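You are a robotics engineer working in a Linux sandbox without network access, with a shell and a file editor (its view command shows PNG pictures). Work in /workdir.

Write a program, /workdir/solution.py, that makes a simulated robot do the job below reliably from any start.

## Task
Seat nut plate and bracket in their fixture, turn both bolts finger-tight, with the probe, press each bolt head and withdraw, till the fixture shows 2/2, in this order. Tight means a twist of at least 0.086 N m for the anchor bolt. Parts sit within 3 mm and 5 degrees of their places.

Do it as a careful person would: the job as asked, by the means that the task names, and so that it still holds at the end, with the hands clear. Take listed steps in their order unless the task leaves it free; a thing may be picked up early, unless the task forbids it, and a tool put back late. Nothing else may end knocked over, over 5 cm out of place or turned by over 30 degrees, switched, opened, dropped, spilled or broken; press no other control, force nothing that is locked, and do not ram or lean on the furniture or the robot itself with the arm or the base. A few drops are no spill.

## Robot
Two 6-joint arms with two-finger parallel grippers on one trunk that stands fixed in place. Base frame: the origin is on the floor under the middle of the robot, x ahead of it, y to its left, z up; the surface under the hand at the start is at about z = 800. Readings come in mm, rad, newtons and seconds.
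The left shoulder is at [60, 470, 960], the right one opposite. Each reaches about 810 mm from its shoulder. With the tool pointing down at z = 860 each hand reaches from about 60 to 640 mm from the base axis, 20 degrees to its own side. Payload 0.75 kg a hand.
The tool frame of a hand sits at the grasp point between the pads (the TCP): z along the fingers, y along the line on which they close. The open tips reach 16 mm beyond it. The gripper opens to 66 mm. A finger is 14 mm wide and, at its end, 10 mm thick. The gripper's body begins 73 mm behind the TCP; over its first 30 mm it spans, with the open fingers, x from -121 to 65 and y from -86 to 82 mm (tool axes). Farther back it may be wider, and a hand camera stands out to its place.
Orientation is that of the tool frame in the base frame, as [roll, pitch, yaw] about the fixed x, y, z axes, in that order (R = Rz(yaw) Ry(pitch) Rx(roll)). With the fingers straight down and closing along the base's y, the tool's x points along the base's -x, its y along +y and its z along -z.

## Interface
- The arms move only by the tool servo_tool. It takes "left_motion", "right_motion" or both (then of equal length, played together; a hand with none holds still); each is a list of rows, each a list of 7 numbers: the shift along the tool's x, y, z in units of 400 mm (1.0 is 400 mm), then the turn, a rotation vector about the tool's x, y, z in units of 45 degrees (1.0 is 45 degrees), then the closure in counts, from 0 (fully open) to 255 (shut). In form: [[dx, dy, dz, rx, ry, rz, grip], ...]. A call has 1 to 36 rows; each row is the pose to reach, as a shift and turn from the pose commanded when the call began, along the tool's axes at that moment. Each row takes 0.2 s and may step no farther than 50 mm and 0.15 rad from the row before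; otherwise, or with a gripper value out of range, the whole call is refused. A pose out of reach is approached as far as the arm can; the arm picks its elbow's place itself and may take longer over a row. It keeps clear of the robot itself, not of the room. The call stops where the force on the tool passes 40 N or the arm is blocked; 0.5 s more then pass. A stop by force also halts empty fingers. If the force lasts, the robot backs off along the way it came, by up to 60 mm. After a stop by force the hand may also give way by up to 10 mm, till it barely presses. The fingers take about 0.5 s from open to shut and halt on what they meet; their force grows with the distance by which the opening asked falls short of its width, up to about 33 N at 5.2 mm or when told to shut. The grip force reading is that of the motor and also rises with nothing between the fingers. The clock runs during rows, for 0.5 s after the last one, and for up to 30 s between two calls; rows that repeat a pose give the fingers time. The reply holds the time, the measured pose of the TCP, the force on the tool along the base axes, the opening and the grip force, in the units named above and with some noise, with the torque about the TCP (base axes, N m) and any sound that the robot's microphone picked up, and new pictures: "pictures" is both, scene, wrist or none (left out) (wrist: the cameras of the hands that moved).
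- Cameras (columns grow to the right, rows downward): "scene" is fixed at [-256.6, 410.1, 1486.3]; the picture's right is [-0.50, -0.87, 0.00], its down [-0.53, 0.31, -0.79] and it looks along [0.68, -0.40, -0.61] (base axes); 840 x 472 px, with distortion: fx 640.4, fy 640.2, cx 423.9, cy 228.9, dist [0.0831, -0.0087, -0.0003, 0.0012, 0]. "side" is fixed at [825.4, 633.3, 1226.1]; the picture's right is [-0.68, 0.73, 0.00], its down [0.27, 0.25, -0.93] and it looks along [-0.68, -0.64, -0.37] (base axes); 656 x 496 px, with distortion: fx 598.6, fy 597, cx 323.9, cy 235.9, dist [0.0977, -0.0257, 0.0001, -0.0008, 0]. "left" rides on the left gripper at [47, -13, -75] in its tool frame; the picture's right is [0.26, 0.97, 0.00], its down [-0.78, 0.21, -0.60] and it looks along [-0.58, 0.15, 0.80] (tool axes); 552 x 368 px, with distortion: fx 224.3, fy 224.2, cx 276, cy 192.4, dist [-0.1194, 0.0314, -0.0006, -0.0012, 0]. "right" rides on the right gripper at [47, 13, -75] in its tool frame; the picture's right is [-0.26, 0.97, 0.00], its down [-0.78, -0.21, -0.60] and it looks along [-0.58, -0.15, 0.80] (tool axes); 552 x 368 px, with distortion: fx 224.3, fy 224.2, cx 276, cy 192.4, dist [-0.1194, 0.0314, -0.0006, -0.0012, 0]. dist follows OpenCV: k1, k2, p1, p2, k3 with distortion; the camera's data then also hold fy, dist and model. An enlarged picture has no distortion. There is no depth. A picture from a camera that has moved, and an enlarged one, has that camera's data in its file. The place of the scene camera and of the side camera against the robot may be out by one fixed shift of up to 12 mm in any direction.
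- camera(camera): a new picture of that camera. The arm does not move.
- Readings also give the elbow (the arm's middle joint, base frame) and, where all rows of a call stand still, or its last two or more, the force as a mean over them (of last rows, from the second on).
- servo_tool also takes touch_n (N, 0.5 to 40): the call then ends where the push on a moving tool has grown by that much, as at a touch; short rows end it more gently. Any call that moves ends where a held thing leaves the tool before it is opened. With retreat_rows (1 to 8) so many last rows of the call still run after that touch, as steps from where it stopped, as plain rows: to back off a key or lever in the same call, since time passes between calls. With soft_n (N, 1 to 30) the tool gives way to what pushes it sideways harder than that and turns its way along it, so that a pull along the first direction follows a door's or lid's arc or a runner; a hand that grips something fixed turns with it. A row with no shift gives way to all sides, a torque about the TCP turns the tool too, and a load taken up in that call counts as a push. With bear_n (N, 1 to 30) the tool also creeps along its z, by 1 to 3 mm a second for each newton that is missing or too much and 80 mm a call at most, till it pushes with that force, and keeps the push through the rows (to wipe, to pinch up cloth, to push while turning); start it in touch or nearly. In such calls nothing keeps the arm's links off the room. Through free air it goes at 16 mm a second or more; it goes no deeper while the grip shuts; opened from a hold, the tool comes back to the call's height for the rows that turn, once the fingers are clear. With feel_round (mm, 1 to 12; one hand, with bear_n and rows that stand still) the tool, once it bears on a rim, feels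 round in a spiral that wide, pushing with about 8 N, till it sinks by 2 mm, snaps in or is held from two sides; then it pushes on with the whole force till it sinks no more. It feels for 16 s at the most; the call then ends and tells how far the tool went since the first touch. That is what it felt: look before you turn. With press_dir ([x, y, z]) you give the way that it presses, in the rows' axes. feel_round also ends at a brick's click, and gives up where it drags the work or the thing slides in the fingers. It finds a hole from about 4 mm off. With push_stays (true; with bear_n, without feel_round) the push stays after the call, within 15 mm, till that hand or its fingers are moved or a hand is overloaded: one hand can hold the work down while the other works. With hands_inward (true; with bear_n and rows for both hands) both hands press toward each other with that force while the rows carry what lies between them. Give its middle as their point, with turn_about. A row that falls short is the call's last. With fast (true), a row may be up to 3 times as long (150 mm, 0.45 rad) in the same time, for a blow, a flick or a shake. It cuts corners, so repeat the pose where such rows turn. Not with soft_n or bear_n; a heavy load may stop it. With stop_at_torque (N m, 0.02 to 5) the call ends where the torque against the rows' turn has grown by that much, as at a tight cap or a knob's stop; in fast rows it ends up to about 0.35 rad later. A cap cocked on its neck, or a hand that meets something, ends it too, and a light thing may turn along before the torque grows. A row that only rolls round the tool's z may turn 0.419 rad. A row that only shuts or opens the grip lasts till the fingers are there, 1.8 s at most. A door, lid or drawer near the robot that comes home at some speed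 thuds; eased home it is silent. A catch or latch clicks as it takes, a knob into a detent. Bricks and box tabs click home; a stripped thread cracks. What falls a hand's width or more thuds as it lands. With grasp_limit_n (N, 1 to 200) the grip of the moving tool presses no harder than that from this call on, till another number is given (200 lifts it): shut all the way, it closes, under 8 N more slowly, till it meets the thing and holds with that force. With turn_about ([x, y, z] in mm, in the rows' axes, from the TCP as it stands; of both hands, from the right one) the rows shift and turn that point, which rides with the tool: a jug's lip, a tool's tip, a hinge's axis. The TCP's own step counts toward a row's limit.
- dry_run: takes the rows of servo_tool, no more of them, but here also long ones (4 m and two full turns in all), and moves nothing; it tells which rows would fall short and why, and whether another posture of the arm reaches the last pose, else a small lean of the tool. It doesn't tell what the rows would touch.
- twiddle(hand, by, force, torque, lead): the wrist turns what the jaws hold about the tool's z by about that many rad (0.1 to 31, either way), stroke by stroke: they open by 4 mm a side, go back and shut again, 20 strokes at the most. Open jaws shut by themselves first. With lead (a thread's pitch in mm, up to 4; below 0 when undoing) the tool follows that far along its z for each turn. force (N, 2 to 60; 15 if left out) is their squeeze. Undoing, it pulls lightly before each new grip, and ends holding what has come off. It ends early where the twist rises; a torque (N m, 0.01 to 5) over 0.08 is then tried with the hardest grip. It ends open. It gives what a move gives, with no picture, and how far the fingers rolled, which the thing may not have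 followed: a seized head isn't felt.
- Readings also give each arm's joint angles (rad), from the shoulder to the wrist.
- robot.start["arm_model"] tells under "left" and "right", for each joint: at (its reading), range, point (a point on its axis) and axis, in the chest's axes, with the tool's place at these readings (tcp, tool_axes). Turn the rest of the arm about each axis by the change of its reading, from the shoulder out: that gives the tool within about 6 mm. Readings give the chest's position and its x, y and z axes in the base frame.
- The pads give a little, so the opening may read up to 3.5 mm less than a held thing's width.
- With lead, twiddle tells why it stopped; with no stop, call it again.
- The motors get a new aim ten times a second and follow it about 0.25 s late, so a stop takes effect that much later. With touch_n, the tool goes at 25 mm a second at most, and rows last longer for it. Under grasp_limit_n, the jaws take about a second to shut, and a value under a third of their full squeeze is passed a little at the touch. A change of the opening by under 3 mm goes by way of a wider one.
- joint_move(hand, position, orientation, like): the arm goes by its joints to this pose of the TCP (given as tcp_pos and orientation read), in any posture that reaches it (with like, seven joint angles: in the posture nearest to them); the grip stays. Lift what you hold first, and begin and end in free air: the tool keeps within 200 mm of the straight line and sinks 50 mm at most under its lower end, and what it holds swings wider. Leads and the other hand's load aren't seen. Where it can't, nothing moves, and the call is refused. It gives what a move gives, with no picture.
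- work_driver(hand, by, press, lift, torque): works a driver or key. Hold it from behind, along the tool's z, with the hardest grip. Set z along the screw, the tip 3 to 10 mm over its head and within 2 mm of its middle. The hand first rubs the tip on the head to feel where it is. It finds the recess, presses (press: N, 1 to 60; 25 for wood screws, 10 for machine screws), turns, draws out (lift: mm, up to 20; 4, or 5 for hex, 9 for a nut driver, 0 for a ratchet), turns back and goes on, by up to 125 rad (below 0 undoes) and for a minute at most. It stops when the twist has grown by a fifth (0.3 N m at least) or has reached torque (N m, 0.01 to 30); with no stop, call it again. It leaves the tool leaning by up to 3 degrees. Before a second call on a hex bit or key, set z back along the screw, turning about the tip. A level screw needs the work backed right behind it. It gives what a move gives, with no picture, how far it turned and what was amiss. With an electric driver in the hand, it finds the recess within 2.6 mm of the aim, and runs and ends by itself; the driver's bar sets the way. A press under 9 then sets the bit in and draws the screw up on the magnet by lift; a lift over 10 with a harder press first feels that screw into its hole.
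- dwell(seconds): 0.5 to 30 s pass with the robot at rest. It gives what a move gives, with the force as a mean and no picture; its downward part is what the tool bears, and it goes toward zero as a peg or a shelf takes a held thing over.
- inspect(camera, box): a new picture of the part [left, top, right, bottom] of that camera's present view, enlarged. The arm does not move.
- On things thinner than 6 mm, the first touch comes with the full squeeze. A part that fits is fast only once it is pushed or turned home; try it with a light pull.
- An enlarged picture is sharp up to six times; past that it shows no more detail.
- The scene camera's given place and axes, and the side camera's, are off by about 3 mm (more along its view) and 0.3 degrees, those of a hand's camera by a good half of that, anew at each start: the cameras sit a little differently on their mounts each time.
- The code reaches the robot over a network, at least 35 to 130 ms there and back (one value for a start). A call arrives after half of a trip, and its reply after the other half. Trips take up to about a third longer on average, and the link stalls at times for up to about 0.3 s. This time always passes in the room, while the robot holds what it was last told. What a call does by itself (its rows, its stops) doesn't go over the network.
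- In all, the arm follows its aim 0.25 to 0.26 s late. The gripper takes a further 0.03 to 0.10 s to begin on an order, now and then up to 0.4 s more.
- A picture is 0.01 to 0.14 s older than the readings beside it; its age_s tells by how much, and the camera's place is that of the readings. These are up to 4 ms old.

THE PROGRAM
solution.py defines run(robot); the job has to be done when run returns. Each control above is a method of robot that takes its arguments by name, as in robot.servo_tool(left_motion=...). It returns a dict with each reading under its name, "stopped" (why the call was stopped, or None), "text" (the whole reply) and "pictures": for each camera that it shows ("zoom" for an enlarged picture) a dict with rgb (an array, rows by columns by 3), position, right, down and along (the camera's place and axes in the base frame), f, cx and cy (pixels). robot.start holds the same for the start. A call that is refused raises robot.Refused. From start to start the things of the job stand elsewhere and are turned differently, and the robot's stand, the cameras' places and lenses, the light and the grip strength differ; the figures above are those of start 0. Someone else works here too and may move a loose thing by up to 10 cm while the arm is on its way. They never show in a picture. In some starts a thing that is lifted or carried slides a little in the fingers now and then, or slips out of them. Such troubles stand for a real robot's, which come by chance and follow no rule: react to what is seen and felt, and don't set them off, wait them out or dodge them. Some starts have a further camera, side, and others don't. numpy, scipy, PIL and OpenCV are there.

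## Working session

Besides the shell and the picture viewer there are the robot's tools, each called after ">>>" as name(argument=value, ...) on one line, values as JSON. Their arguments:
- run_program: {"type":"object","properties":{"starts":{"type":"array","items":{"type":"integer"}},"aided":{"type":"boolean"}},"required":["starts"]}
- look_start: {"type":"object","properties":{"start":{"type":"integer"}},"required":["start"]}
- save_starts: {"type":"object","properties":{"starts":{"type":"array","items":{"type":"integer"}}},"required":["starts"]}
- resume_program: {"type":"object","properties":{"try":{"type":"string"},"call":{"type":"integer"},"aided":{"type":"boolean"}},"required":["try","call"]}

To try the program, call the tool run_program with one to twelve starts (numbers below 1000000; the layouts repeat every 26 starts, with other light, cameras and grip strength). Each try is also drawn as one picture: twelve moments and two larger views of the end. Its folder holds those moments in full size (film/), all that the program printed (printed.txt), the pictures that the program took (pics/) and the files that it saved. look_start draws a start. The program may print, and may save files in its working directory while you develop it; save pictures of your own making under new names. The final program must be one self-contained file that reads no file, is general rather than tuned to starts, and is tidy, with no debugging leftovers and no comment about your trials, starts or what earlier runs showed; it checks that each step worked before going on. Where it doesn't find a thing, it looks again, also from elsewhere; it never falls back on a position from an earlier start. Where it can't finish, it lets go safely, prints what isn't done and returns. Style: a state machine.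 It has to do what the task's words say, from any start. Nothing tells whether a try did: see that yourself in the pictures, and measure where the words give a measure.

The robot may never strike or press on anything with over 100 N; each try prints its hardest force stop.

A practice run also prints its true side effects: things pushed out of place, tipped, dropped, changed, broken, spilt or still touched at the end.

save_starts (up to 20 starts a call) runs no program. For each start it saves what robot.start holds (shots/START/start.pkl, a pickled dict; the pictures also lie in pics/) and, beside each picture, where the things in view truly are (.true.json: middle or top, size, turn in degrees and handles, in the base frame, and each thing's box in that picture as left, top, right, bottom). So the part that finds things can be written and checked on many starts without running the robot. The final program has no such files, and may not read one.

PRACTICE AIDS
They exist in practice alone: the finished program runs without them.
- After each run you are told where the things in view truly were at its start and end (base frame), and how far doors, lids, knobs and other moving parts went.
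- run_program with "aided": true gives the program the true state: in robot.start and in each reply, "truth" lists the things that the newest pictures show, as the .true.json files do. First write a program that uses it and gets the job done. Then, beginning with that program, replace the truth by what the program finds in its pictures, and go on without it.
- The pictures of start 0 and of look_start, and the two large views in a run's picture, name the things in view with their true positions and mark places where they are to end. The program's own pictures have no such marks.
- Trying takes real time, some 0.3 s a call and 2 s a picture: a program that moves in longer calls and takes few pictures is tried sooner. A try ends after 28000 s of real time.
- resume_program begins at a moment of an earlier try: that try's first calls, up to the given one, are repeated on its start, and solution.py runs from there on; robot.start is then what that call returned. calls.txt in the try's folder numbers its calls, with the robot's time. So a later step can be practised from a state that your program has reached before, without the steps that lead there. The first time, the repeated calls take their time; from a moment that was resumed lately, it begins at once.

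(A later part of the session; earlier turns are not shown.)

```bash
cd /workdir && cat src/d_view.py src/e_linkage.py src/f_belief.py
```

```text
# ---------------------------------------------------------------- pictures and fitting shapes to them

class Fit:
    """A pose found in a picture, how much of the shape's outline supports it, and how well it is pinned down."""

    def __init__(self, pose, support=0.0, seen=0.0, information=np.zeros((6, 6))):
        self.pose, self.support, self.seen, self.information = pose, support, seen, information

    @property
    def merit(self):
        return self.support - 0.3 * max(0.7 - self.seen, 0)


class View:
    """An undistorted picture, its camera's pose, and what is known to block its sight."""

    def __init__(self, picture, camera=None):
        self.rgb = np.ascontiguousarray(picture['rgb'])
        self.f, self.centre = picture['f'], np.array([picture['cx'], picture['cy']])
        self.size = np.array(self.rgb.shape[1::-1])
        self.camera = self.given_camera(picture) if camera is None else camera
        self.blockers, self.source, self.mask = [], None, None
        self._slopes, self._responses = {}, {}

    @staticmethod
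    def given_camera(picture):
        camera = frame(picture['position'], picture['right'], picture['down'], picture['along'])
        return shift(camera[:3, 3]) @ turn(rotation_vector(camera))

    @property
    def eye(self):
        return self.camera[:3, 3]

    def project(self, points):
        local = carry(inverse(self.camera), points)
        return self.centre + self.f * local[..., :2] / np.maximum(local[..., 2:], 1e-3)

    def ray(self, pixel):
        flat = (np.asarray(pixel, float) - self.centre) / self.f
        return np.concatenate([flat, np.ones_like(flat[..., :1])], axis=-1) @ self.camera[:3, :3].T

    def on_level(self, pixel, z):
        ray = self.ray(pixel)
        return self.eye + ray * (z - self.eye[2]) / ray[..., 2:]

    def scale(self, point):
        """Pixels to the millimetre at a point."""
        return self.f / max((point - self.eye) @ self.camera[:3, 2], 10.0)

    def shows(self, points, border=2):
        points = np.atleast_2d(points)
        pixels = self.project(points)
        shown = ((pixels > border) & (pixels < self.size - 1 - border)).all(axis=1)
        for shape, pose, margin in self.blockers:
            back = inverse(pose)
            shown[shown] = ~shape.hides(carry(back, self.eye), carry(back, points[shown]), margin)
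        return shown

    def from_above(self, points, border, scale):
        """The bench around some points as a camera in the same place would show it if it looked straight down."""
        height = self.eye[2] - TABLE
        low, high = (points[:, :2].min(axis=0) - border - self.eye[:2]), (points[:, :2].max(axis=0) + border - self.eye[:2])
        width, depth = ((high - low) * scale).astype(int)
        top = View(dict(rgb=np.zeros((depth, width, 3), np.uint8), f=scale * height, cx=-low[0] * scale, cy=high[1] * scale),
                   frame(self.eye, X, -Y, -Z))
        ground = top.on_level(np.dstack(np.meshgrid(np.arange(width), np.arange(depth))), TABLE)
        smooth = cv2.GaussianBlur(self.rgb, (0, 0), max(0.35 * self.scale(points.mean(axis=0)) / scale, 0.3))
        top.rgb = cv2.remap(smooth, self.project(ground).astype(np.float32), None, cv2.INTER_LINEAR,
                            borderMode=cv2.BORDER_REPLICATE)
        top.mask = np.zeros((depth, width), np.uint8)
        corners = np.array([(3, 3), (self.size[0] - 4, 3), self.size - 4, (3, self.size[1] - 4)])
        cv2.fillConvexPoly(top.mask, top.project(self.eye + self.ray(corners)).clip(-9999, 9999).astype(np.int32), 1)
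        return top

    def pass_over(self, shape, pose, whole):
        """Keeps a known thing out of searches: all that it covers, or just its edges."""
        if whole:
            for solid in shape.solids:
                hull = cv2.convexHull(self.project(carry(pose, solid.corners)).clip(-9999, 9999).astype(np.int32))
                cv2.fillConvexPoly(self.mask, hull, 0)
        for pixel in self.project(carry(pose, shape.visible_edges(carry(inverse(pose), self.eye))[0])).clip(-9999, 9999):
            cv2.circle(self.mask, pixel.astype(int).tolist(), int(2.5 * self.scale(pose[:3, 3])), 0, -1)

    def outline(self, shape, pose):
        """The shape's visible edge samples: points, pixels, outward normals, weights, darkness; and their share."""
        points, tangents, outward, lengths, dark = shape.visible_edges(carry(inverse(pose), self.eye))
        points, tangents, outward = carry(pose, points), tangents @ pose[:3, :3].T, outward @ pose[:3, :3].T
        pixels = self.project(points)
        along = self.project(points + 0.1 * tangents) - pixels
        normals = unit(along[:, ::-1] * [1, -1])
        normals *= np.where(((self.project(points + 0.1 * outward) - pixels) * normals).sum(axis=1) < 0, -1, 1)[:, None]
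        weights = lengths * np.linalg.norm(np.cross(tangents, unit(points - self.eye)), axis=1)
        shown = self.shows(points)
        return (points[shown], pixels[shown], normals[shown], weights[shown], dark[shown],
                weights[shown].sum() / max(weights.sum(), 1e-9))

    def slopes(self, blur):
        if blur not in self._slopes:
            smooth = cv2.GaussianBlur(np.sqrt(self.rgb.astype(np.float32) + 12) * 22, (0, 0), blur)
            self._slopes[blur] = [cv2.Scharr(smooth, cv2.CV_32F, *order, scale=(blur + 0.6) / 32) for order in ((1, 0), (0, 1))]
        return self._slopes[blur]

    @staticmethod
    def edge_strength(dx, dy, nx, ny):
        """How strongly the colour changes across a direction and not along it, and whether it gets lighter."""
        across, along = dx * nx + dy * ny, dx * ny - dy * nx
        strength = np.sqrt((across ** 2).mean(axis=-1)) - np.sqrt((along ** 2).mean(axis=-1))
        return np.maximum(strength, 0), across.sum(axis=-1) > 0

    def responses(self, shrink):
        """Edge maps for 16 signed directions, on a picture made smaller by `shrink`."""
        if shrink not in self._responses:
            dx, dy = (slope[::shrink, ::shrink] for slope in self.slopes(max(0.8, 0.5 * shrink)))
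            rising, falling = [], []
            for angle in np.arange(8) * np.pi / 8:
                strength, lighter = self.edge_strength(dx, dy, np.float32(np.cos(angle)), np.float32(np.sin(angle)))
                strength = strength ** 2 / (strength ** 2 + 20) * (1 if self.mask is None else self.mask[::shrink, ::shrink])
                for maps, side in ((rising, lighter), (falling, ~lighter)):
                    wide = cv2.dilate(strength * side, np.ones((3, 3), np.uint8))
                    maps.append(0.5 * (wide + strength * side))
            self._responses[shrink] = rising + falling
        return self._responses[shrink]

    def search(self, shape, poses, reach, level=False):
        """Tries each pose at every shift in the picture of up to `reach` mm; gives the best of each, best first."""
        scale = self.scale(carry(poses[0], shape.middle))
        shrink = int(np.clip(round(shape.grain * scale), 1, 8))
        radius = int(min(reach * scale, self.size.max()) / shrink) + 1
        signed = [np.pad(m, radius + 1) for m in self.responses(shrink)]
        either = [np.maximum(a, b) for a, b in zip(signed[:8], signed[8:])] * 2
        found, width = [], 2 * radius + 1
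        for pose in poses:
            _, pixels, normals, weights, dark, share = self.outline(shape, pose)
            if len(pixels) < 8:
                continue
            total = np.zeros((width, width), np.float32)
            bins = np.round(np.arctan2(normals[:, 1], normals[:, 0]) * 8 / np.pi).astype(int) % 16
            for (u, v), index, weight, is_dark in zip(np.round(pixels / shrink).astype(int) + 1, bins, weights, dark):
                total += (signed if is_dark else either)[index][v:v + width, u:u + width] * np.float32(weight)
            _, best, _, place = cv2.minMaxLoc(total)
            middle = carry(pose, shape.middle)
            pixel = self.project(middle) + (np.array(place) - radius) * shrink
            moved = self.on_level(pixel, middle[2]) if level else self.eye + unit(self.ray(pixel)) * length(middle - self.eye)
            found.append(Fit(shift(moved - middle) @ pose, best / weights.sum(), share))
        return sorted(found, key=lambda fit: -fit.support)

    def edges_near(self, pixels, normals, dark, reach):
        """The edges within `reach` pixels of each sample, along its normal: their offsets and strengths."""
        blur = 0.8 if reach < 8 else 1.3
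        steps = np.arange(-np.ceil(reach) - 1, np.ceil(reach) + 1.5)
        grid = (pixels[:, None] + normals[:, None] * steps[:, None]).astype(np.float32)
        dx, dy = (cv2.remap(slope, grid, None, cv2.INTER_LINEAR) for slope in self.slopes(blur))
        strength, lighter = self.edge_strength(dx, dy, normals[:, 0, None, None], normals[:, 1, None, None])
        strength = strength * (lighter | (dark[:, None] == 0))
        before, here, after = strength[:, :-2], strength[:, 1:-1], strength[:, 2:]
        offsets = steps[1:-1] + 0.5 * (after - before) / np.maximum(2 * here - before - after, 1e-6)
        peak = (here >= before) & (here > after)
        return np.where(peak, offsets, 0), np.where(peak, here, 0)

    def refine(self, shape, pose, expected, doubt, reach=2.5):
        """Pulls a pose onto the edges within `reach` mm, held to the expected pose as far as its covariance says."""
        scale = self.scale(carry(pose, shape.middle))
        prior, tight = np.linalg.inv(doubt), max(0.8, 0.2 * scale)
        for width in np.geomspace(max(reach * scale / 1.5, tight), tight, 5):
            points, pixels, normals, weights, dark, share = self.outline(shape, pose)
            if len(points) < 8:
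                return Fit(pose)
            offsets, strengths = self.edges_near(pixels, normals, dark, 2.5 * width)
            sure = strengths ** 2 / (strengths ** 2 + 12)
            local = carry(inverse(self.camera), points)
            pull = np.c_[normals, -(normals * local[:, :2]).sum(axis=1) / local[:, 2]] * self.f / local[:, 2:]
            pull = pull @ self.camera[:3, :3].T
            jacobian = np.c_[pull, np.cross(points - pose[:3, 3], pull)]
            twist, error = np.zeros(6), twist_between(expected, pose)
            for _ in range(5):
                near = np.exp(-0.5 * ((offsets - (jacobian @ twist)[:, None]) / width) ** 2)
                votes = sure * (strengths + 10) / 20 * near
                trust = votes.sum(axis=1) / (votes.sum(axis=1) + 0.15)
                target = (votes * offsets).sum(axis=1) / (votes.sum(axis=1) + 1e-9)
                weight = trust * weights / weights.sum() * min(60, weights.sum() * scale / 8) / width ** 2
                information = jacobian.T @ (jacobian * weight[:, None])
                twist = np.linalg.solve(information + prior, jacobian.T @ (weight * target) - prior @ error)
            pose = nudged(pose, twist)
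        near = np.exp(-0.5 * ((offsets - (jacobian @ twist)[:, None]) / (1.3 * width)) ** 2)
        support = float((sure * near).max(axis=1) @ weights / weights.sum())
        return Fit(pose, support * (0.7 if self.lacks_tint(shape, pose) else 1), share, information)

    def lacks_tint(self, shape, pose):
        points = carry(pose, shape.middle + np.outer(np.linspace(-0.85, 0.85, 15) * shape.high[1], Y))
        columns, rows = self.project(points[self.shows(points)]).astype(int).T
        colours = self.rgb[rows, columns] + 1.0
        return shape.tint is not None and len(rows) > 2 and np.median(colours @ shape.tint / colours.max(axis=1)) < 0.15

    def locate(self, shape, expected, doubt):
        """The best fit of a shape within its doubt: straight from the expected pose, or after a search around it."""
        about_middle = lever(expected[:3, :3] @ shape.middle)
        sigma = np.sqrt(np.diag(about_middle @ doubt @ about_middle.T))
        axis = expected[:3, 2]
        spin = min(2.5 * np.sqrt(axis @ doubt[3:, 3:] @ axis), shape.period / 2)
        reach = 3 * sigma[:3].max()
        fits = [self.refine(shape, expected, expected, doubt, np.clip(reach / 2, 1.2, 3))]
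        if reach > 2.5 or spin * shape.radius > 2.5:
            count = int(spin * shape.radius / 3)
            turned = [expected @ turn(Z * angle) for angle in np.arange(-count, count + 1) * spin / (count + 0.5)]
            rough = self.search(shape, turned, reach + 1)
            fits += [self.refine(shape, fit.pose, expected, doubt, 2.4 * shape.grain) for fit in rough[:2]]

        def merit(fit):
            twist = twist_between(expected, fit.pose)
            return fit.support - 0.002 * twist @ np.linalg.solve(doubt, twist)
        best = max(fits, key=merit)
        return self.refine(shape, best.pose, expected, doubt, 1.2) if merit(best) > 0.8 * best.support else Fit(expected)

    def agree(self, other, shape, fit, doubt):
        """Takes a fit in this picture to another picture and back; gives the pose and support that both bear out."""
        apart = spread(1.0, 0.4)
        there = other.locate(shape, fit.pose, np.linalg.inv(np.linalg.inv(doubt) + fit.information) + apart)
        back = self.refine(shape, there.pose, there.pose, np.linalg.inv(np.linalg.inv(doubt) + there.information) + apart, 1.5)
        support = min(there.support, back.support) * 0.6 + max(there.support, back.support) * 0.4
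        return Fit(nudged(there.pose, twist_between(there.pose, back.pose) / 2), support, (there.seen + back.seen) / 2)


# ---------------------------------------------------------------- one arm's links and joints

class Linkage:
    """Shoulder turn, shoulder lift, elbow, forearm roll, wrist bend and tool roll; the elbow points up."""
    UPPER, FORE, HAND, KINK = 305.85, 300.0, 199.7, 0.196

    def __init__(self, start, side):
        model = start['arm_model'][side]
        self.shoulder = np.round(np.add(start['chest position'], model['point'][1]))
        mirror = np.sign(model['axis'][0][2])
        self.senses = np.array([mirror, 1, 1, mirror, 1, mirror])
        self.low, self.high = np.sort(np.delete(model['range'], 2, axis=0).T * self.senses, axis=0)

    def frames(self, q):
        """For each joint a frame whose origin lies on its axis, and last the tool's."""
        steps = (turn(Z * q[0]), turn(Y * (q[1] + self.KINK)), shift(Z * self.UPPER) @ turn(Y * (q[2] - self.KINK)),
                 turn(Z * q[3]), shift(Z * self.FORE) @ turn(Y * q[4]), turn(Z * q[5]), shift(Z * self.HAND))
        return list(itertools.accumulate(steps, np.matmul, initial=shift(self.shoulder)))[1:]

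    def tool(self, q):
        return self.frames(q)[-1]

    def jacobian(self, q):
        *joints, tool = self.frames(q)
        axes = np.array([joint[:3, column] for joint, column in zip(joints, (2, 1, 1, 2, 1, 2))])
        return np.c_[np.cross(axes, [tool[:3, 3] - joint[:3, 3] for joint in joints]), axes].T

    def to_wrist(self, poses):
        return poses[..., :3, 3] - self.HAND * poses[..., :3, 2] - self.shoulder

    def spare_reach(self, poses):
        return self.UPPER + self.FORE - np.linalg.norm(self.to_wrist(poses), axis=-1)

    def solve(self, poses, spare=1.0):
        """The joint angles for poses; where one is too far, the wrist is drawn back toward the shoulder."""
        x, y, z = np.moveaxis(self.to_wrist(poses), -1, 0)
        span = np.clip(np.sqrt(x * x + y * y + z * z), 50, self.UPPER + self.FORE - spare)
        bend = np.arccos((span ** 2 - self.UPPER ** 2 - self.FORE ** 2) / (2 * self.UPPER * self.FORE))
        heading = np.arctan2(y, x)
        lift = np.arctan2(np.hypot(x, y), z) - np.arctan2(self.FORE * np.sin(bend), self.UPPER + self.FORE * np.cos(bend))
        (cos_h, cos_p), (sin_h, sin_p) = np.cos([heading, lift + bend]), np.sin([heading, lift + bend])
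        rows = np.moveaxis(poses[..., :3, :3], (-2, -1), (0, 1))
        outward = cos_h * rows[0] + sin_h * rows[1]
        forearm = sin_p * outward + cos_p * rows[2]
        roll = np.arctan2(cos_h * rows[1, 2] - sin_h * rows[0, 2], cos_p * outward[2] - sin_p * rows[2, 2])
        return np.stack([heading, lift - self.KINK, bend + self.KINK, roll, np.arccos(np.clip(forearm[2], -1, 1)),
                         np.arctan2(forearm[1], -forearm[0])], axis=-1)


# ---------------------------------------------------------------- what is believed, and how surely

class Belief:
    """One Kalman filter over the joints' offsets, the cameras' mounts and the things' poses: six numbers a part."""

    def __init__(self):
        self.parts, self.covariance = [], np.zeros((0, 0))

    def block(self, part):
        if part not in self.parts:
            self.parts.append(part)
            self.covariance = np.pad(self.covariance, (0, 6))
        return slice(6 * self.parts.index(part), 6 * self.parts.index(part) + 6)

    def reset(self, part, doubt, links=()):
        """Gives a part a fresh error: one of its own with this covariance, on top of that of the linked parts."""
        block = self.block(part)
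        shared, total = self.reading(links) @ self.covariance, self.doubt(links) + doubt
        self.covariance[block], self.covariance[:, block] = shared, shared.T
        self.covariance[block, block] = total

    def loosen(self, part, doubt):
        block = self.block(part)
        self.covariance[block, block] += doubt

    def reading(self, links):
        matrix = np.zeros((6, len(self.covariance)))
        for part, link in links:
            matrix[:, self.block(part)] += link
        return matrix

    def doubt(self, links):
        matrix = self.reading(links)
        return matrix @ self.covariance @ matrix.T

    def learn(self, links, doubt, twist, information):
        """Takes in that a fit, begun with this doubt, moved by this twist and gained this information."""
        gain = self.covariance @ self.reading(links).T @ np.linalg.inv(doubt)
        self.covariance -= gain @ (doubt - np.linalg.inv(np.linalg.inv(doubt) + information)) @ gain.T
        self.covariance = (self.covariance + self.covariance.T) / 2
        for part, correction in zip(self.parts, (gain @ twist).reshape(-1, 6)):
            part.correct(correction)


class Body:
    """Something with an estimated pose: in the base frame, or in the frame of the hand that it rides on."""

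    def __init__(self, name, shape=None):
        self.name, self.shape, self.local, self.rider = name, shape, None, None
        self.examined, self.last_seen = False, None

    @property
    def found(self):
        return self.local is not None

    @property
    def pose(self):
        return self.local if self.rider is None else self.rider.pose @ self.local

    @property
    def middle(self):
        return carry(self.pose, self.shape.middle)

    def correct(self, twist):
        self.local = nudged(self.local, twist)

    def links(self, point):
        """How the errors of the filter's parts move a point that is fixed to this body."""
        if self.rider is None:
            return [(self, lever(point - self.pose[:3, 3]))]
        tool = self.rider.pose
        return [(self, lever(point - self.pose[:3, 3]) @ np.kron(np.eye(2), tool[:3, :3])),
                (self.rider, lever(point - tool[:3, 3]) @ self.rider.jacobian)]
```

```bash
cd /workdir && cat src/g_arm.py src/h_eyes.py src/i_bench.py
```

```text
# ---------------------------------------------------------------- moving a soft arm precisely

class Setback(Exception):
    """A step did not work out; the state that it belongs to may be tried again."""


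class Stopped(Setback):
    """The robot ended a motion by itself."""


class Arm:
    """An arm that is told true poses. It allows for its joints' offsets and for the slack that their friction leaves.

    `aim` is what the motors were last told. `edges` tells, for each joint, by how much its aim must lead it before
    it moves down or up.
    """
    OPEN = 66.0
    SCATTER = np.array([1.2, 2.0, 2.0, 2.0, 2.2, 2.2]) / 1000
    SUBSETS = np.array(list(itertools.product((False, True), repeat=6)))[1:]

    def __init__(self, robot, side, belief):
        self.robot, self.side, self.belief = robot, side, belief
        self.linkage = Linkage(robot.start, side)
        self.offsets, self.closure, self.held = np.zeros(6), 0.0, None
        self.q = self.fused(self.read_joints(robot.start), self.read_pose(robot.start))
        self.gap, self.force = robot.start[side + '_finger_gap'], np.zeros(3)
        self.aim = self.edges = self.heading = None
        self.forget_aim()
        belief.reset(self, np.diag((np.array([1.0, 1.0, 1.0, 2.5, 2.5, 3.0]) * DEG) ** 2))

    def forget_aim(self):
        self.aim, self.edges, self.heading = self.q, np.outer((-1, 1), self.slack(self.q)), np.zeros(6)

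    def slack(self, q):
        """Half the play of each joint; that of the shoulder grows with the arm's reach."""
        reach = length(self.linkage.frames(q)[4][:2, 3] - self.linkage.shoulder[:2])
        return np.array([1.8, 2 + 0.04 * reach, 6.5, 2.6, 3.2, 2.4]) / 1000

    def read_pose(self, reply):
        axes = Rotation.from_euler('xyz', reply[self.side + '_orientation']).as_matrix()
        return frame(reply[self.side + '_tcp_pos'], *axes.T)

    def read_joints(self, reply):
        return np.delete(reply[self.side + '_joint angles'], 2) * self.linkage.senses

    def fused(self, rough, pose, roughness=0.0008):
        """The joint angles that agree best with rough ones and with a reading of the tool's pose."""
        weights = np.repeat([1 / 0.08, 1 / 0.0008], 3)
        effect, miss = self.linkage.jacobian(rough) * weights[:, None], twist_between(self.linkage.tool(rough), pose) * weights
        return rough + np.linalg.solve(effect.T @ effect + np.eye(6) / roughness ** 2, effect.T @ miss)

    def note(self, reply):
        q = self.fused(self.read_joints(reply), self.read_pose(reply))
        travel = np.minimum(np.abs(q - self.q), 0.5)
        self.belief.loosen(self, np.diag((travel + 0.2 * travel.max()) * (np.array([1, 1.5, 2, 4, 4, 3]) / 1000) ** 2))
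        self.q, self.gap, self.force = q, reply[self.side + '_finger_gap'], np.array(reply[self.side + '_force'])
        return reply

    def correct(self, change):
        self.offsets = self.offsets + change

    @property
    def joints(self):
        return self.q + self.offsets

    @property
    def pose(self):
        return self.linkage.tool(self.joints)

    @property
    def jacobian(self):
        return self.linkage.jacobian(self.joints)

    def send(self, aims, **options):
        """Tells the motors these joint angles in turn, with more rows between those that lie too far apart."""
        steps = []
        for last, aim in zip([self.aim, *aims], aims):
            twist = twist_between(self.linkage.tool(last), self.linkage.tool(aim))
            most = 0.4 if (aim[:5] == last[:5]).all() else 0.135
            steps += list(np.linspace(last, aim, int(max(length(twist[:3]) / 46, length(twist[3:]) / most)) + 2)[1:])
        for first in range(0, len(steps), 36):
            back, piece = inverse(self.linkage.tool(self.aim)), steps[first:first + 36]
            rows = [np.r_[twist_between(np.eye(4), back @ self.linkage.tool(aim)) / np.repeat([400, np.pi / 4], 3),
                          self.closure].tolist() for aim in piece]
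            reply = self.note(self.robot.servo_tool(**{self.side + '_motion': rows}, **options))
            self.aim = piece[-1]
            if reply['stopped']:
                self.forget_aim()
                raise Stopped(f'the {self.side} arm {reply["stopped"]}')

    def play(self, path, touching=False):
        """Runs through true joint angles, a row each, aiming past them by the slack.

        What a joint then still lacks is put down to its friction and load, unless the hand may be touching something.
        """
        for first in range(0, len(path), 24):
            piece = np.array(path[first:first + 24]) - self.offsets
            lead, slack, run, aims = self.aim - self.q, self.slack(self.q), np.zeros(6), []
            for q, step in zip(piece, np.diff(piece, axis=0, prepend=[self.q])):
                edges = self.edges + np.outer((-1, 1), self.slack(q) - slack)
                lead = lead + np.minimum(np.abs(step) / 0.0008, 1) * (np.where(step > 0, edges[1], edges[0]) - lead)
                run = np.where(run * step < 0, 0, run) + step
                aims.append(q + lead)
            self.send(aims + aims[-1:])
            self.edges, moved = edges, np.abs(run) > 0.0008
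            self.heading = np.where(moved, np.sign(run), self.heading)
            if not touching:
                self.learn_edges((piece[-1] - self.q) * moved, run)

    def learn_edges(self, lack, run):
        """Shifts the edge that each joint ran toward; after a long run the other edge follows it."""
        ahead, joints = (run > 0).astype(int), np.arange(6)
        edge = self.edges[ahead, joints] + np.clip(lack, -0.02, 0.02) * np.interp(np.abs(lack), (0.003, 0.012), (0.35, 0.8))
        usual, share = 2 * self.slack(self.q), np.minimum(np.abs(run) / 0.04, 1)
        sign = 2 * ahead - 1
        width = np.clip(sign * (edge - self.edges[1 - ahead, joints]), 0.6 * usual, 1.4 * usual)
        self.edges[ahead, joints], self.edges[1 - ahead, joints] = edge, edge - sign * (width + share * (usual - width))

    def paced(self, corners, pace):
        """Joint angles along straight runs between corners, at up to `pace` mm a row, easing in and out."""
        dense = np.vstack([np.linspace(a, b, 12, endpoint=False) for a, b in zip(corners, corners[1:])] + [corners[-1]])
        poses = [self.linkage.tool(q) for q in dense]
        twists = np.array([twist_between(a, b) for a, b in zip(poses, poses[1:])])
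        cost = np.maximum(np.linalg.norm(twists[:, :3], axis=1), 330 * np.linalg.norm(twists[:, 3:], axis=1))
        way = np.r_[0, np.cumsum(cost + 1e-6)]
        steps = np.ones(int(way[-1] / pace) + 2)
        steps[[0, -1]] = 0.5
        marks = np.cumsum(steps) / steps.sum() * way[-1]
        return np.column_stack([np.interp(marks, way, column) for column in dense.T])

    def follow(self, corners, pace, touching=False):
        self.play(self.paced([self.joints, *corners], pace), touching)
        if not touching and length(self.miss(self.linkage.tool(corners[-1]), (0, 0, 0))[:3]) > 20:
            raise Setback(f'the {self.side} arm is held up')

    def glide(self, target, pace=12.0, touching=False):
        """Goes the straight way to a pose."""
        start = self.pose
        twist = twist_between(start, target)
        shares = np.linspace(0, 1, int(length(twist[:3]) / 15) + 2)[1:]
        corners = self.linkage.solve(np.array([nudged(start, share * twist) for share in shares]))
        corners[:, 5] = np.unwrap(np.r_[self.joints[5], corners[:, 5]])[1:]
        self.follow(corners, pace, touching)

    def miss(self, target, point):
        """The twist from the hand to its target, about a point of the hand."""
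        pose = self.pose
        return np.r_[carry(target, point) - carry(pose, point), twist_between(pose, target)[3:]]

    def settle(self, target, point=(0, 0, 10), across=0.6, upward=1.0, degrees=1.0, tries=6):
        """Closes in on a pose, each time moving just those joints whose scatter is worth it."""
        weights, edges = 1 / np.r_[across, across, upward, np.broadcast_to(degrees, 3) * DEG], self.edges.copy()
        for _ in range(tries):
            miss = self.miss(target, point) * weights
            if np.abs(miss).max() < 1:
                return
            if (self.jacobian @ (self.edges - edges).mean(axis=0))[2] < -5 and miss[2] * upward < -2:
                self.edges = edges
                raise Setback(f'the {self.side} hand rests on something')
            effect = lever(self.pose[:3, :3] @ point) @ self.jacobian * weights[:, None]
            slack, best = self.slack(self.q), (np.inf, None)
            for subset in self.SUBSETS:
                part, step = effect[:, subset], np.zeros(6)
                step[subset] = np.linalg.solve(part.T @ part + 300 * np.eye(subset.sum()), part.T @ miss)
                scatter = np.hypot(self.SCATTER, 0.25 * slack * (step * self.heading < 0)) * subset
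                cost = ((miss - effect @ step) ** 2).sum() + 0.5 * ((effect * scatter) ** 2).sum()
                best = min(best, (cost, step), key=lambda pair: pair[0])
            self.play([self.joints + best[1] * min(1, 0.03 / max(np.abs(best[1]).max(), 1e-9))])

    def circle(self, point, radius):
        """Swings a point of the hand round its aim, with a little roll; from the wrist, so that the push stays the same."""
        ease = np.array([0.25, 0.02, 0.05, 1, 1, 0])
        effect = (lever(self.pose[:3, :3] @ point) @ self.jacobian)[:3] * ease
        angles = np.linspace(0, 3 * np.pi, 26)
        radii = radius * np.clip(np.minimum(angles, angles[::-1]) / 1.8, 0, 1)
        ways = np.column_stack([radii * np.cos(angles), radii * np.sin(angles), 0 * angles])
        steps = np.linalg.solve(effect @ effect.T + np.diag([0, 0, 30]), ways.T).T @ effect * ease
        steps[:, 5] = radii / 200 * np.sin(2.5 * angles)
        self.send(list(self.aim + steps[1:]) + [self.aim])

    def roll(self, angle, step=0.39, **options):
        """Turns the last joint alone to this true angle."""
        aim = np.r_[self.aim[:5], angle - self.offsets[5]]
        self.send(list(np.linspace(self.aim, aim, int(abs(aim[5] - self.aim[5]) / step) + 2)[1:]) + [aim] * 2, **options)

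    def set_gap(self, gap):
        self.closure = float(np.clip(255 * (1 - gap / self.OPEN), 0, 255))
        self.send([self.aim] * 2)


# ---------------------------------------------------------------- cameras, and following things with them

class Camera(Body):
    """A camera, fixed or on a hand. Its pictures are taken enlarged around points of interest."""

    def __init__(self, robot, name, belief, arm=None):
        super().__init__(name)
        self.robot, self.belief, self.rider = robot, belief, arm
        picture = robot.start['pictures'][name]
        self.size = np.array(picture['rgb'].shape[1::-1])
        self.matrix = np.array([[picture['f'], 0, picture['cx']], [0, picture.get('fy', picture['f']), picture['cy']], [0, 0, 1]])
        self.distortion = np.array(picture.get('dist', np.zeros(5)), float)
        self.local = View.given_camera(picture)
        if arm is not None:
            self.local = inverse(arm.read_pose(robot.start)) @ self.local
        self.given_mount, self.calibrated = self.local, False
        belief.reset(self, spread(9, 0.4) if arm is None else spread(1.8, 0.25))

    def frame_for(self, points, border):
        """The box of the camera's own picture that holds these points, or None if they are out of its sight."""
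        local = carry(inverse(self.pose), points)
        flat = np.clip(local[:, :2] / np.maximum(local[:, 2:], 1e-3), -1.6, 1.6)
        pixels = cv2.projectPoints(np.c_[flat, np.ones(len(flat))], np.zeros(3), np.zeros(3), self.matrix, self.distortion)[0][:, 0]
        pad = border * self.matrix[0, 0] / max(local[:, 2].mean(), 50)
        low, high = np.maximum(pixels.min(axis=0) - pad, 0), np.minimum(pixels.max(axis=0) + pad, self.size)
        if (high - low < 4).any():
            return None
        half = max((high - low) / self.size, key=abs).clip(1 / 6, 1) * self.size / 2
        middle = np.clip((low + high) / 2, half, self.size - half)
        return [int(round(value)) for value in (*(middle - half), *(middle + half))]

    def shoot(self, points=None, border=10):
        box_ = [0, 0, *self.size.tolist()] if points is None else self.frame_for(np.atleast_2d(points), border)
        if box_ is None:
            return None
        picture = self.robot.inspect(camera=self.name, box=box_)['pictures']['zoom']
        if self.rider is not None:
            self.rider.q = self.rider.fused(self.rider.q, View.given_camera(picture) @ inverse(self.given_mount), 0.002)
        view = View(picture, self.pose)
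        view.source = self
        return view

    def calibrate(self):
        """Finds where the camera sits on its hand from where it sees the fingers, unless that is known already."""
        if self.calibrated:
            return
        tool, fingers = self.rider.pose, finger_shape(self.rider.gap)
        view = self.shoot(carry(tool, fingers.corners[fingers.corners[:, 2] > 0]), 14)
        view.camera = self.local
        links = [(self, -lever(-self.local[:3, 3]))]
        doubt = self.belief.doubt(links) + spread(0.3, 0.1)
        rough = view.search(fingers, [np.eye(4)], 6)
        fit = view.refine(fingers, rough[0].pose, np.eye(4), doubt, 3) if rough else Fit(None)
        self.calibrated = fit.support > 0.6
        say('   CALIB', self.name, fit.support)
        if self.calibrated:
            self.belief.learn(links, doubt, twist_between(np.eye(4), fit.pose), fit.information)


# ---------------------------------------------------------------- the bench: its things, and the room between them

FRONT, BACK, RIGHT_END, LEFT_END = -117.5, 152.0, -450.0, 520.0     # the free strip of the bench, about the fixture
FURNITURE = Shape([box((FRONT, 600), (-570, 1200), (-40, 0)), box((BACK + 2, 600), (-290, 290), (0, 12)),
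                   box((172, 600), (-570, 1200), (0, 64)), box((220, 280), (-280, -205), (0, 130)),
                   box((220, 280), (205, 280), (0, 130)), box((200, 600), (560, 1200), (0, 420))], 200)
ROBOT_BEAM = Shape([box((-200, 195), (-640, 640), (600, 845))], 200)
UNSEEN = {shape: Shape([box((215, 1000), (-1000, 1000), (600, TABLE + shape.high[2] + 10))], 400)
          for shape in (PLATE, BRACKET, BOLT, PROBE)}               # the room that a thing of unknown place may take up


def lattice(x, y, z, step):
    """Points on the faces of a box."""
    points = np.array(list(itertools.product(*(np.linspace(a, b, int(abs(b - a) / step) + 2) for a, b in (x, y, z)))))
    return points[((points == points.min(axis=0)) | (points == points.max(axis=0))).any(axis=1)]


def hand_cloud():
    """Rows of point, wanted clearance, and the side to which the point moves as the fingers open."""
    rows = []
    for z, half, thick in ((16.2, 7.5, 9.7), (12, 7.5, 9.7), (8, 7.5, 9.7), (3, 7.5, 9.7), (-3, 7.5, 9.7), (-8, 7.5, 9.7),
                           (-13, 8.5, 23.5), (-20, 18.5, 23.5), (-28, 18.5, 23.5), (-35, 18.5, 23.5), (-42, 27, 25.5),
                           (-56, 27, 25.5), (-70, 27, 25.5)):
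        outline = np.unique(lattice((-half, half), (0 if z > -10 else 3, thick), (z, z), 4 if z > -15 else 8), axis=0)
        rows += [(x, side * y, z, np.interp(z, (-60, -30, 0), (4, 1.6, 1.6)), side) for x, y, _ in outline for side in (1, -1)]
    for x, y, z in (((-40, 30), (-86, 86), (-110, -73)), ((25, 66), (-32, 32), (-110, -72)),
                    ((-122, -35), (-40, 40), (-165, -88)), ((-45, 35), (-45, 45), (-200, -110))):
        rows += [(*point, 7, 0) for point in lattice(x, y, z, 19)]
    return np.array(rows)


HAND = hand_cloud()


class Bench:
    """Knows where the things are, keeps that up from pictures, and tells how much room a motion has."""

    def __init__(self, belief):
        self.belief = belief
        self.fixture, self.holder, self.block = Body('fixture', FIXTURE), Body('holder', HOLDER), Body('block', BLOCK)
        self.plate, self.bracket, self.probe = Body('nut plate', PLATE), Body('bracket', BRACKET), Body('probe', PROBE)
        self.bolts = [Body('first bolt', BOLT), Body('second bolt', BOLT)]
        self.loose = [self.probe, self.bracket, self.plate, *self.bolts]
        self.things = [self.fixture, self.holder, self.block, *self.loose]

    def set_down(self, thing, pose, mm, degrees):
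        if thing.rider is not None:
            thing.rider.held = None
        thing.local, thing.rider, thing.examined = pose, None, False
        self.belief.reset(thing, spread(mm, degrees), () if thing is self.fixture else self.fixture.links(pose[:3, 3]))

    def settle_at(self, thing, pose):
        """Takes a well seen pose; if it is near one of rest on the bench, that is what it is."""
        shape = thing.shape
        tilt = min(STANCES.get(shape, (0,)), key=lambda tilt: abs(tilt - tilt_of(pose)))
        rest = unspun(shape, resting(shape, *carry(pose, shape.middle)[:2], heading_of(pose), tilt), pose)
        if np.linalg.norm(carry(rest, shape.corners) - carry(pose, shape.corners), axis=1).max() < 3 + shape.radius / 40:
            self.set_down(thing, rest, (1.5, 1.5, 0.4), (0.3, 0.3, 2) if tilt % np.pi == 0 else 2)
        else:
            self.set_down(thing, pose, 1.0, 60 / shape.radius)
        thing.examined = True

    def level(self, thing, height):
        """Takes a thing to stand upright on the fixture at this height."""
        heading = np.arctan2(thing.pose[1, 0], thing.pose[0, 0])
        self.set_down(thing, resting(thing.shape, *thing.middle[:2], heading, 0, TABLE + height), (0.8, 0.8, 0.5), (0.2, 0.2, 40 / thing.shape.radius))
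        thing.examined = True

    def fix(self, thing, height):
        self.level(thing, height)
        self.loose.remove(thing)

    def holds(self, point):
        x, y, z = carry(inverse(self.fixture.pose), point)
        return FRONT - 3 < x < BACK + 22 and RIGHT_END < y < LEFT_END and -10 < z < 160

    def admits(self, thing, pose, depth):
        """Whether a thing at this pose would sink into nothing by more than that depth."""
        cloud = carry(pose, thing.shape.cloud)
        solid = [pair for pair in self.obstacles([thing]) if pair[0] not in UNSEEN.values() and pair[0] is not HOLDER]
        return self.clearance(cloud, np.full(len(cloud), -depth), solid, 0.1) > 0

    def lose(self, thing):
        self.set_down(thing, thing.pose, 1, 1)
        thing.last_seen, thing.local = thing.middle, None

    def take_up(self, thing, arm, local):
        thing.local, thing.rider, arm.held = local, arm, thing
        self.belief.reset(thing, spread((1.5, 0.8, 1.5), (3, 4, 3)))

    def blockers(self, view, seen=None):
        """What may stand between a camera and a thing."""
        found = [(thing.shape, thing.pose, 0.6) for thing in self.things if thing.found and thing is not seen]
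        arm = view.source.rider
        return found + ([] if arm is None else [(finger_shape(arm.gap, whole=True), arm.pose, 0.8)])

    def track(self, thing, view, least=0.45):
        """Fits a thing near where it is expected; a good fit goes into the belief."""
        if view is None:
            return False
        view.camera, view.blockers = view.source.pose, self.blockers(view, thing)
        expected = thing.pose
        origin = expected[:3, 3]
        links = thing.links(origin) + [(part, -link) for part, link in view.source.links(origin)]
        distance = length(thing.middle - view.eye)
        doubt = self.belief.doubt(links) + spread(np.array([1, 1, 5]) * (0.06 + distance / 1500), 0.2, view.camera)
        fit = view.locate(thing.shape, expected, doubt)
        if fit.support < least or fit.seen < 0.1:
            return False
        self.belief.learn(links, doubt, twist_between(expected, fit.pose), fit.information)
        view.camera = view.source.pose
        return True

    def obstacles(self, without=()):
        fixed = [(ROBOT_BEAM, np.eye(4))] + ([(FURNITURE, self.fixture.pose)] if self.fixture.found else [])
        fixed += [(UNSEEN[thing.shape], np.eye(4)) for thing in self.loose if thing.rider is None and not thing.examined]
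        return fixed + [(thing.shape, thing.pose) for thing in self.things
                        if thing.found and thing.rider is None and thing not in without]

    @staticmethod
    def clearance(points, wanted, obstacles, enough=12.0):
        """By how much the points clear the obstacles beyond what each of them wants, counted up to `enough`."""
        least = enough
        for shape, pose in obstacles:
            local = carry(inverse(pose), points)
            near = np.maximum(shape.low - local, local - shape.high).max(axis=1) < wanted + least
            for solid in shape.solids if near.any() else ():
                close = np.flatnonzero(near)
                close = close[np.maximum(solid.low - local[close], local[close] - solid.high).max(axis=1) < wanted[close] + least]
                if len(close):
                    least = min(least, (solid.distance(local[close]) - wanted[close]).min())
        return least

    @staticmethod
    def arm_cloud(arm, q, gap, held=None):
        """Points of an arm, its hand and what that holds, with the clearance that each wants."""
        frames = arm.linkage.frames(q)
        elbow, wrist = frames[2][:3, 3], frames[4][:3, 3]
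        links = np.vstack([np.linspace((arm.linkage.shoulder + elbow) / 2, elbow, 6), np.linspace(elbow, wrist, 12)])
        points = [carry(frames[-1], HAND[:, :3] + np.outer(HAND[:, 4], Y * gap / 2)), links]
        wanted = [HAND[:, 3], np.full(len(links), 45.0)]
        if held is not None:
            points.append(carry(frames[-1] @ held.local, held.shape.cloud))
            wanted.append(np.full(len(held.shape.cloud), 1.0))
        return np.vstack(points), np.concatenate(wanted)
```

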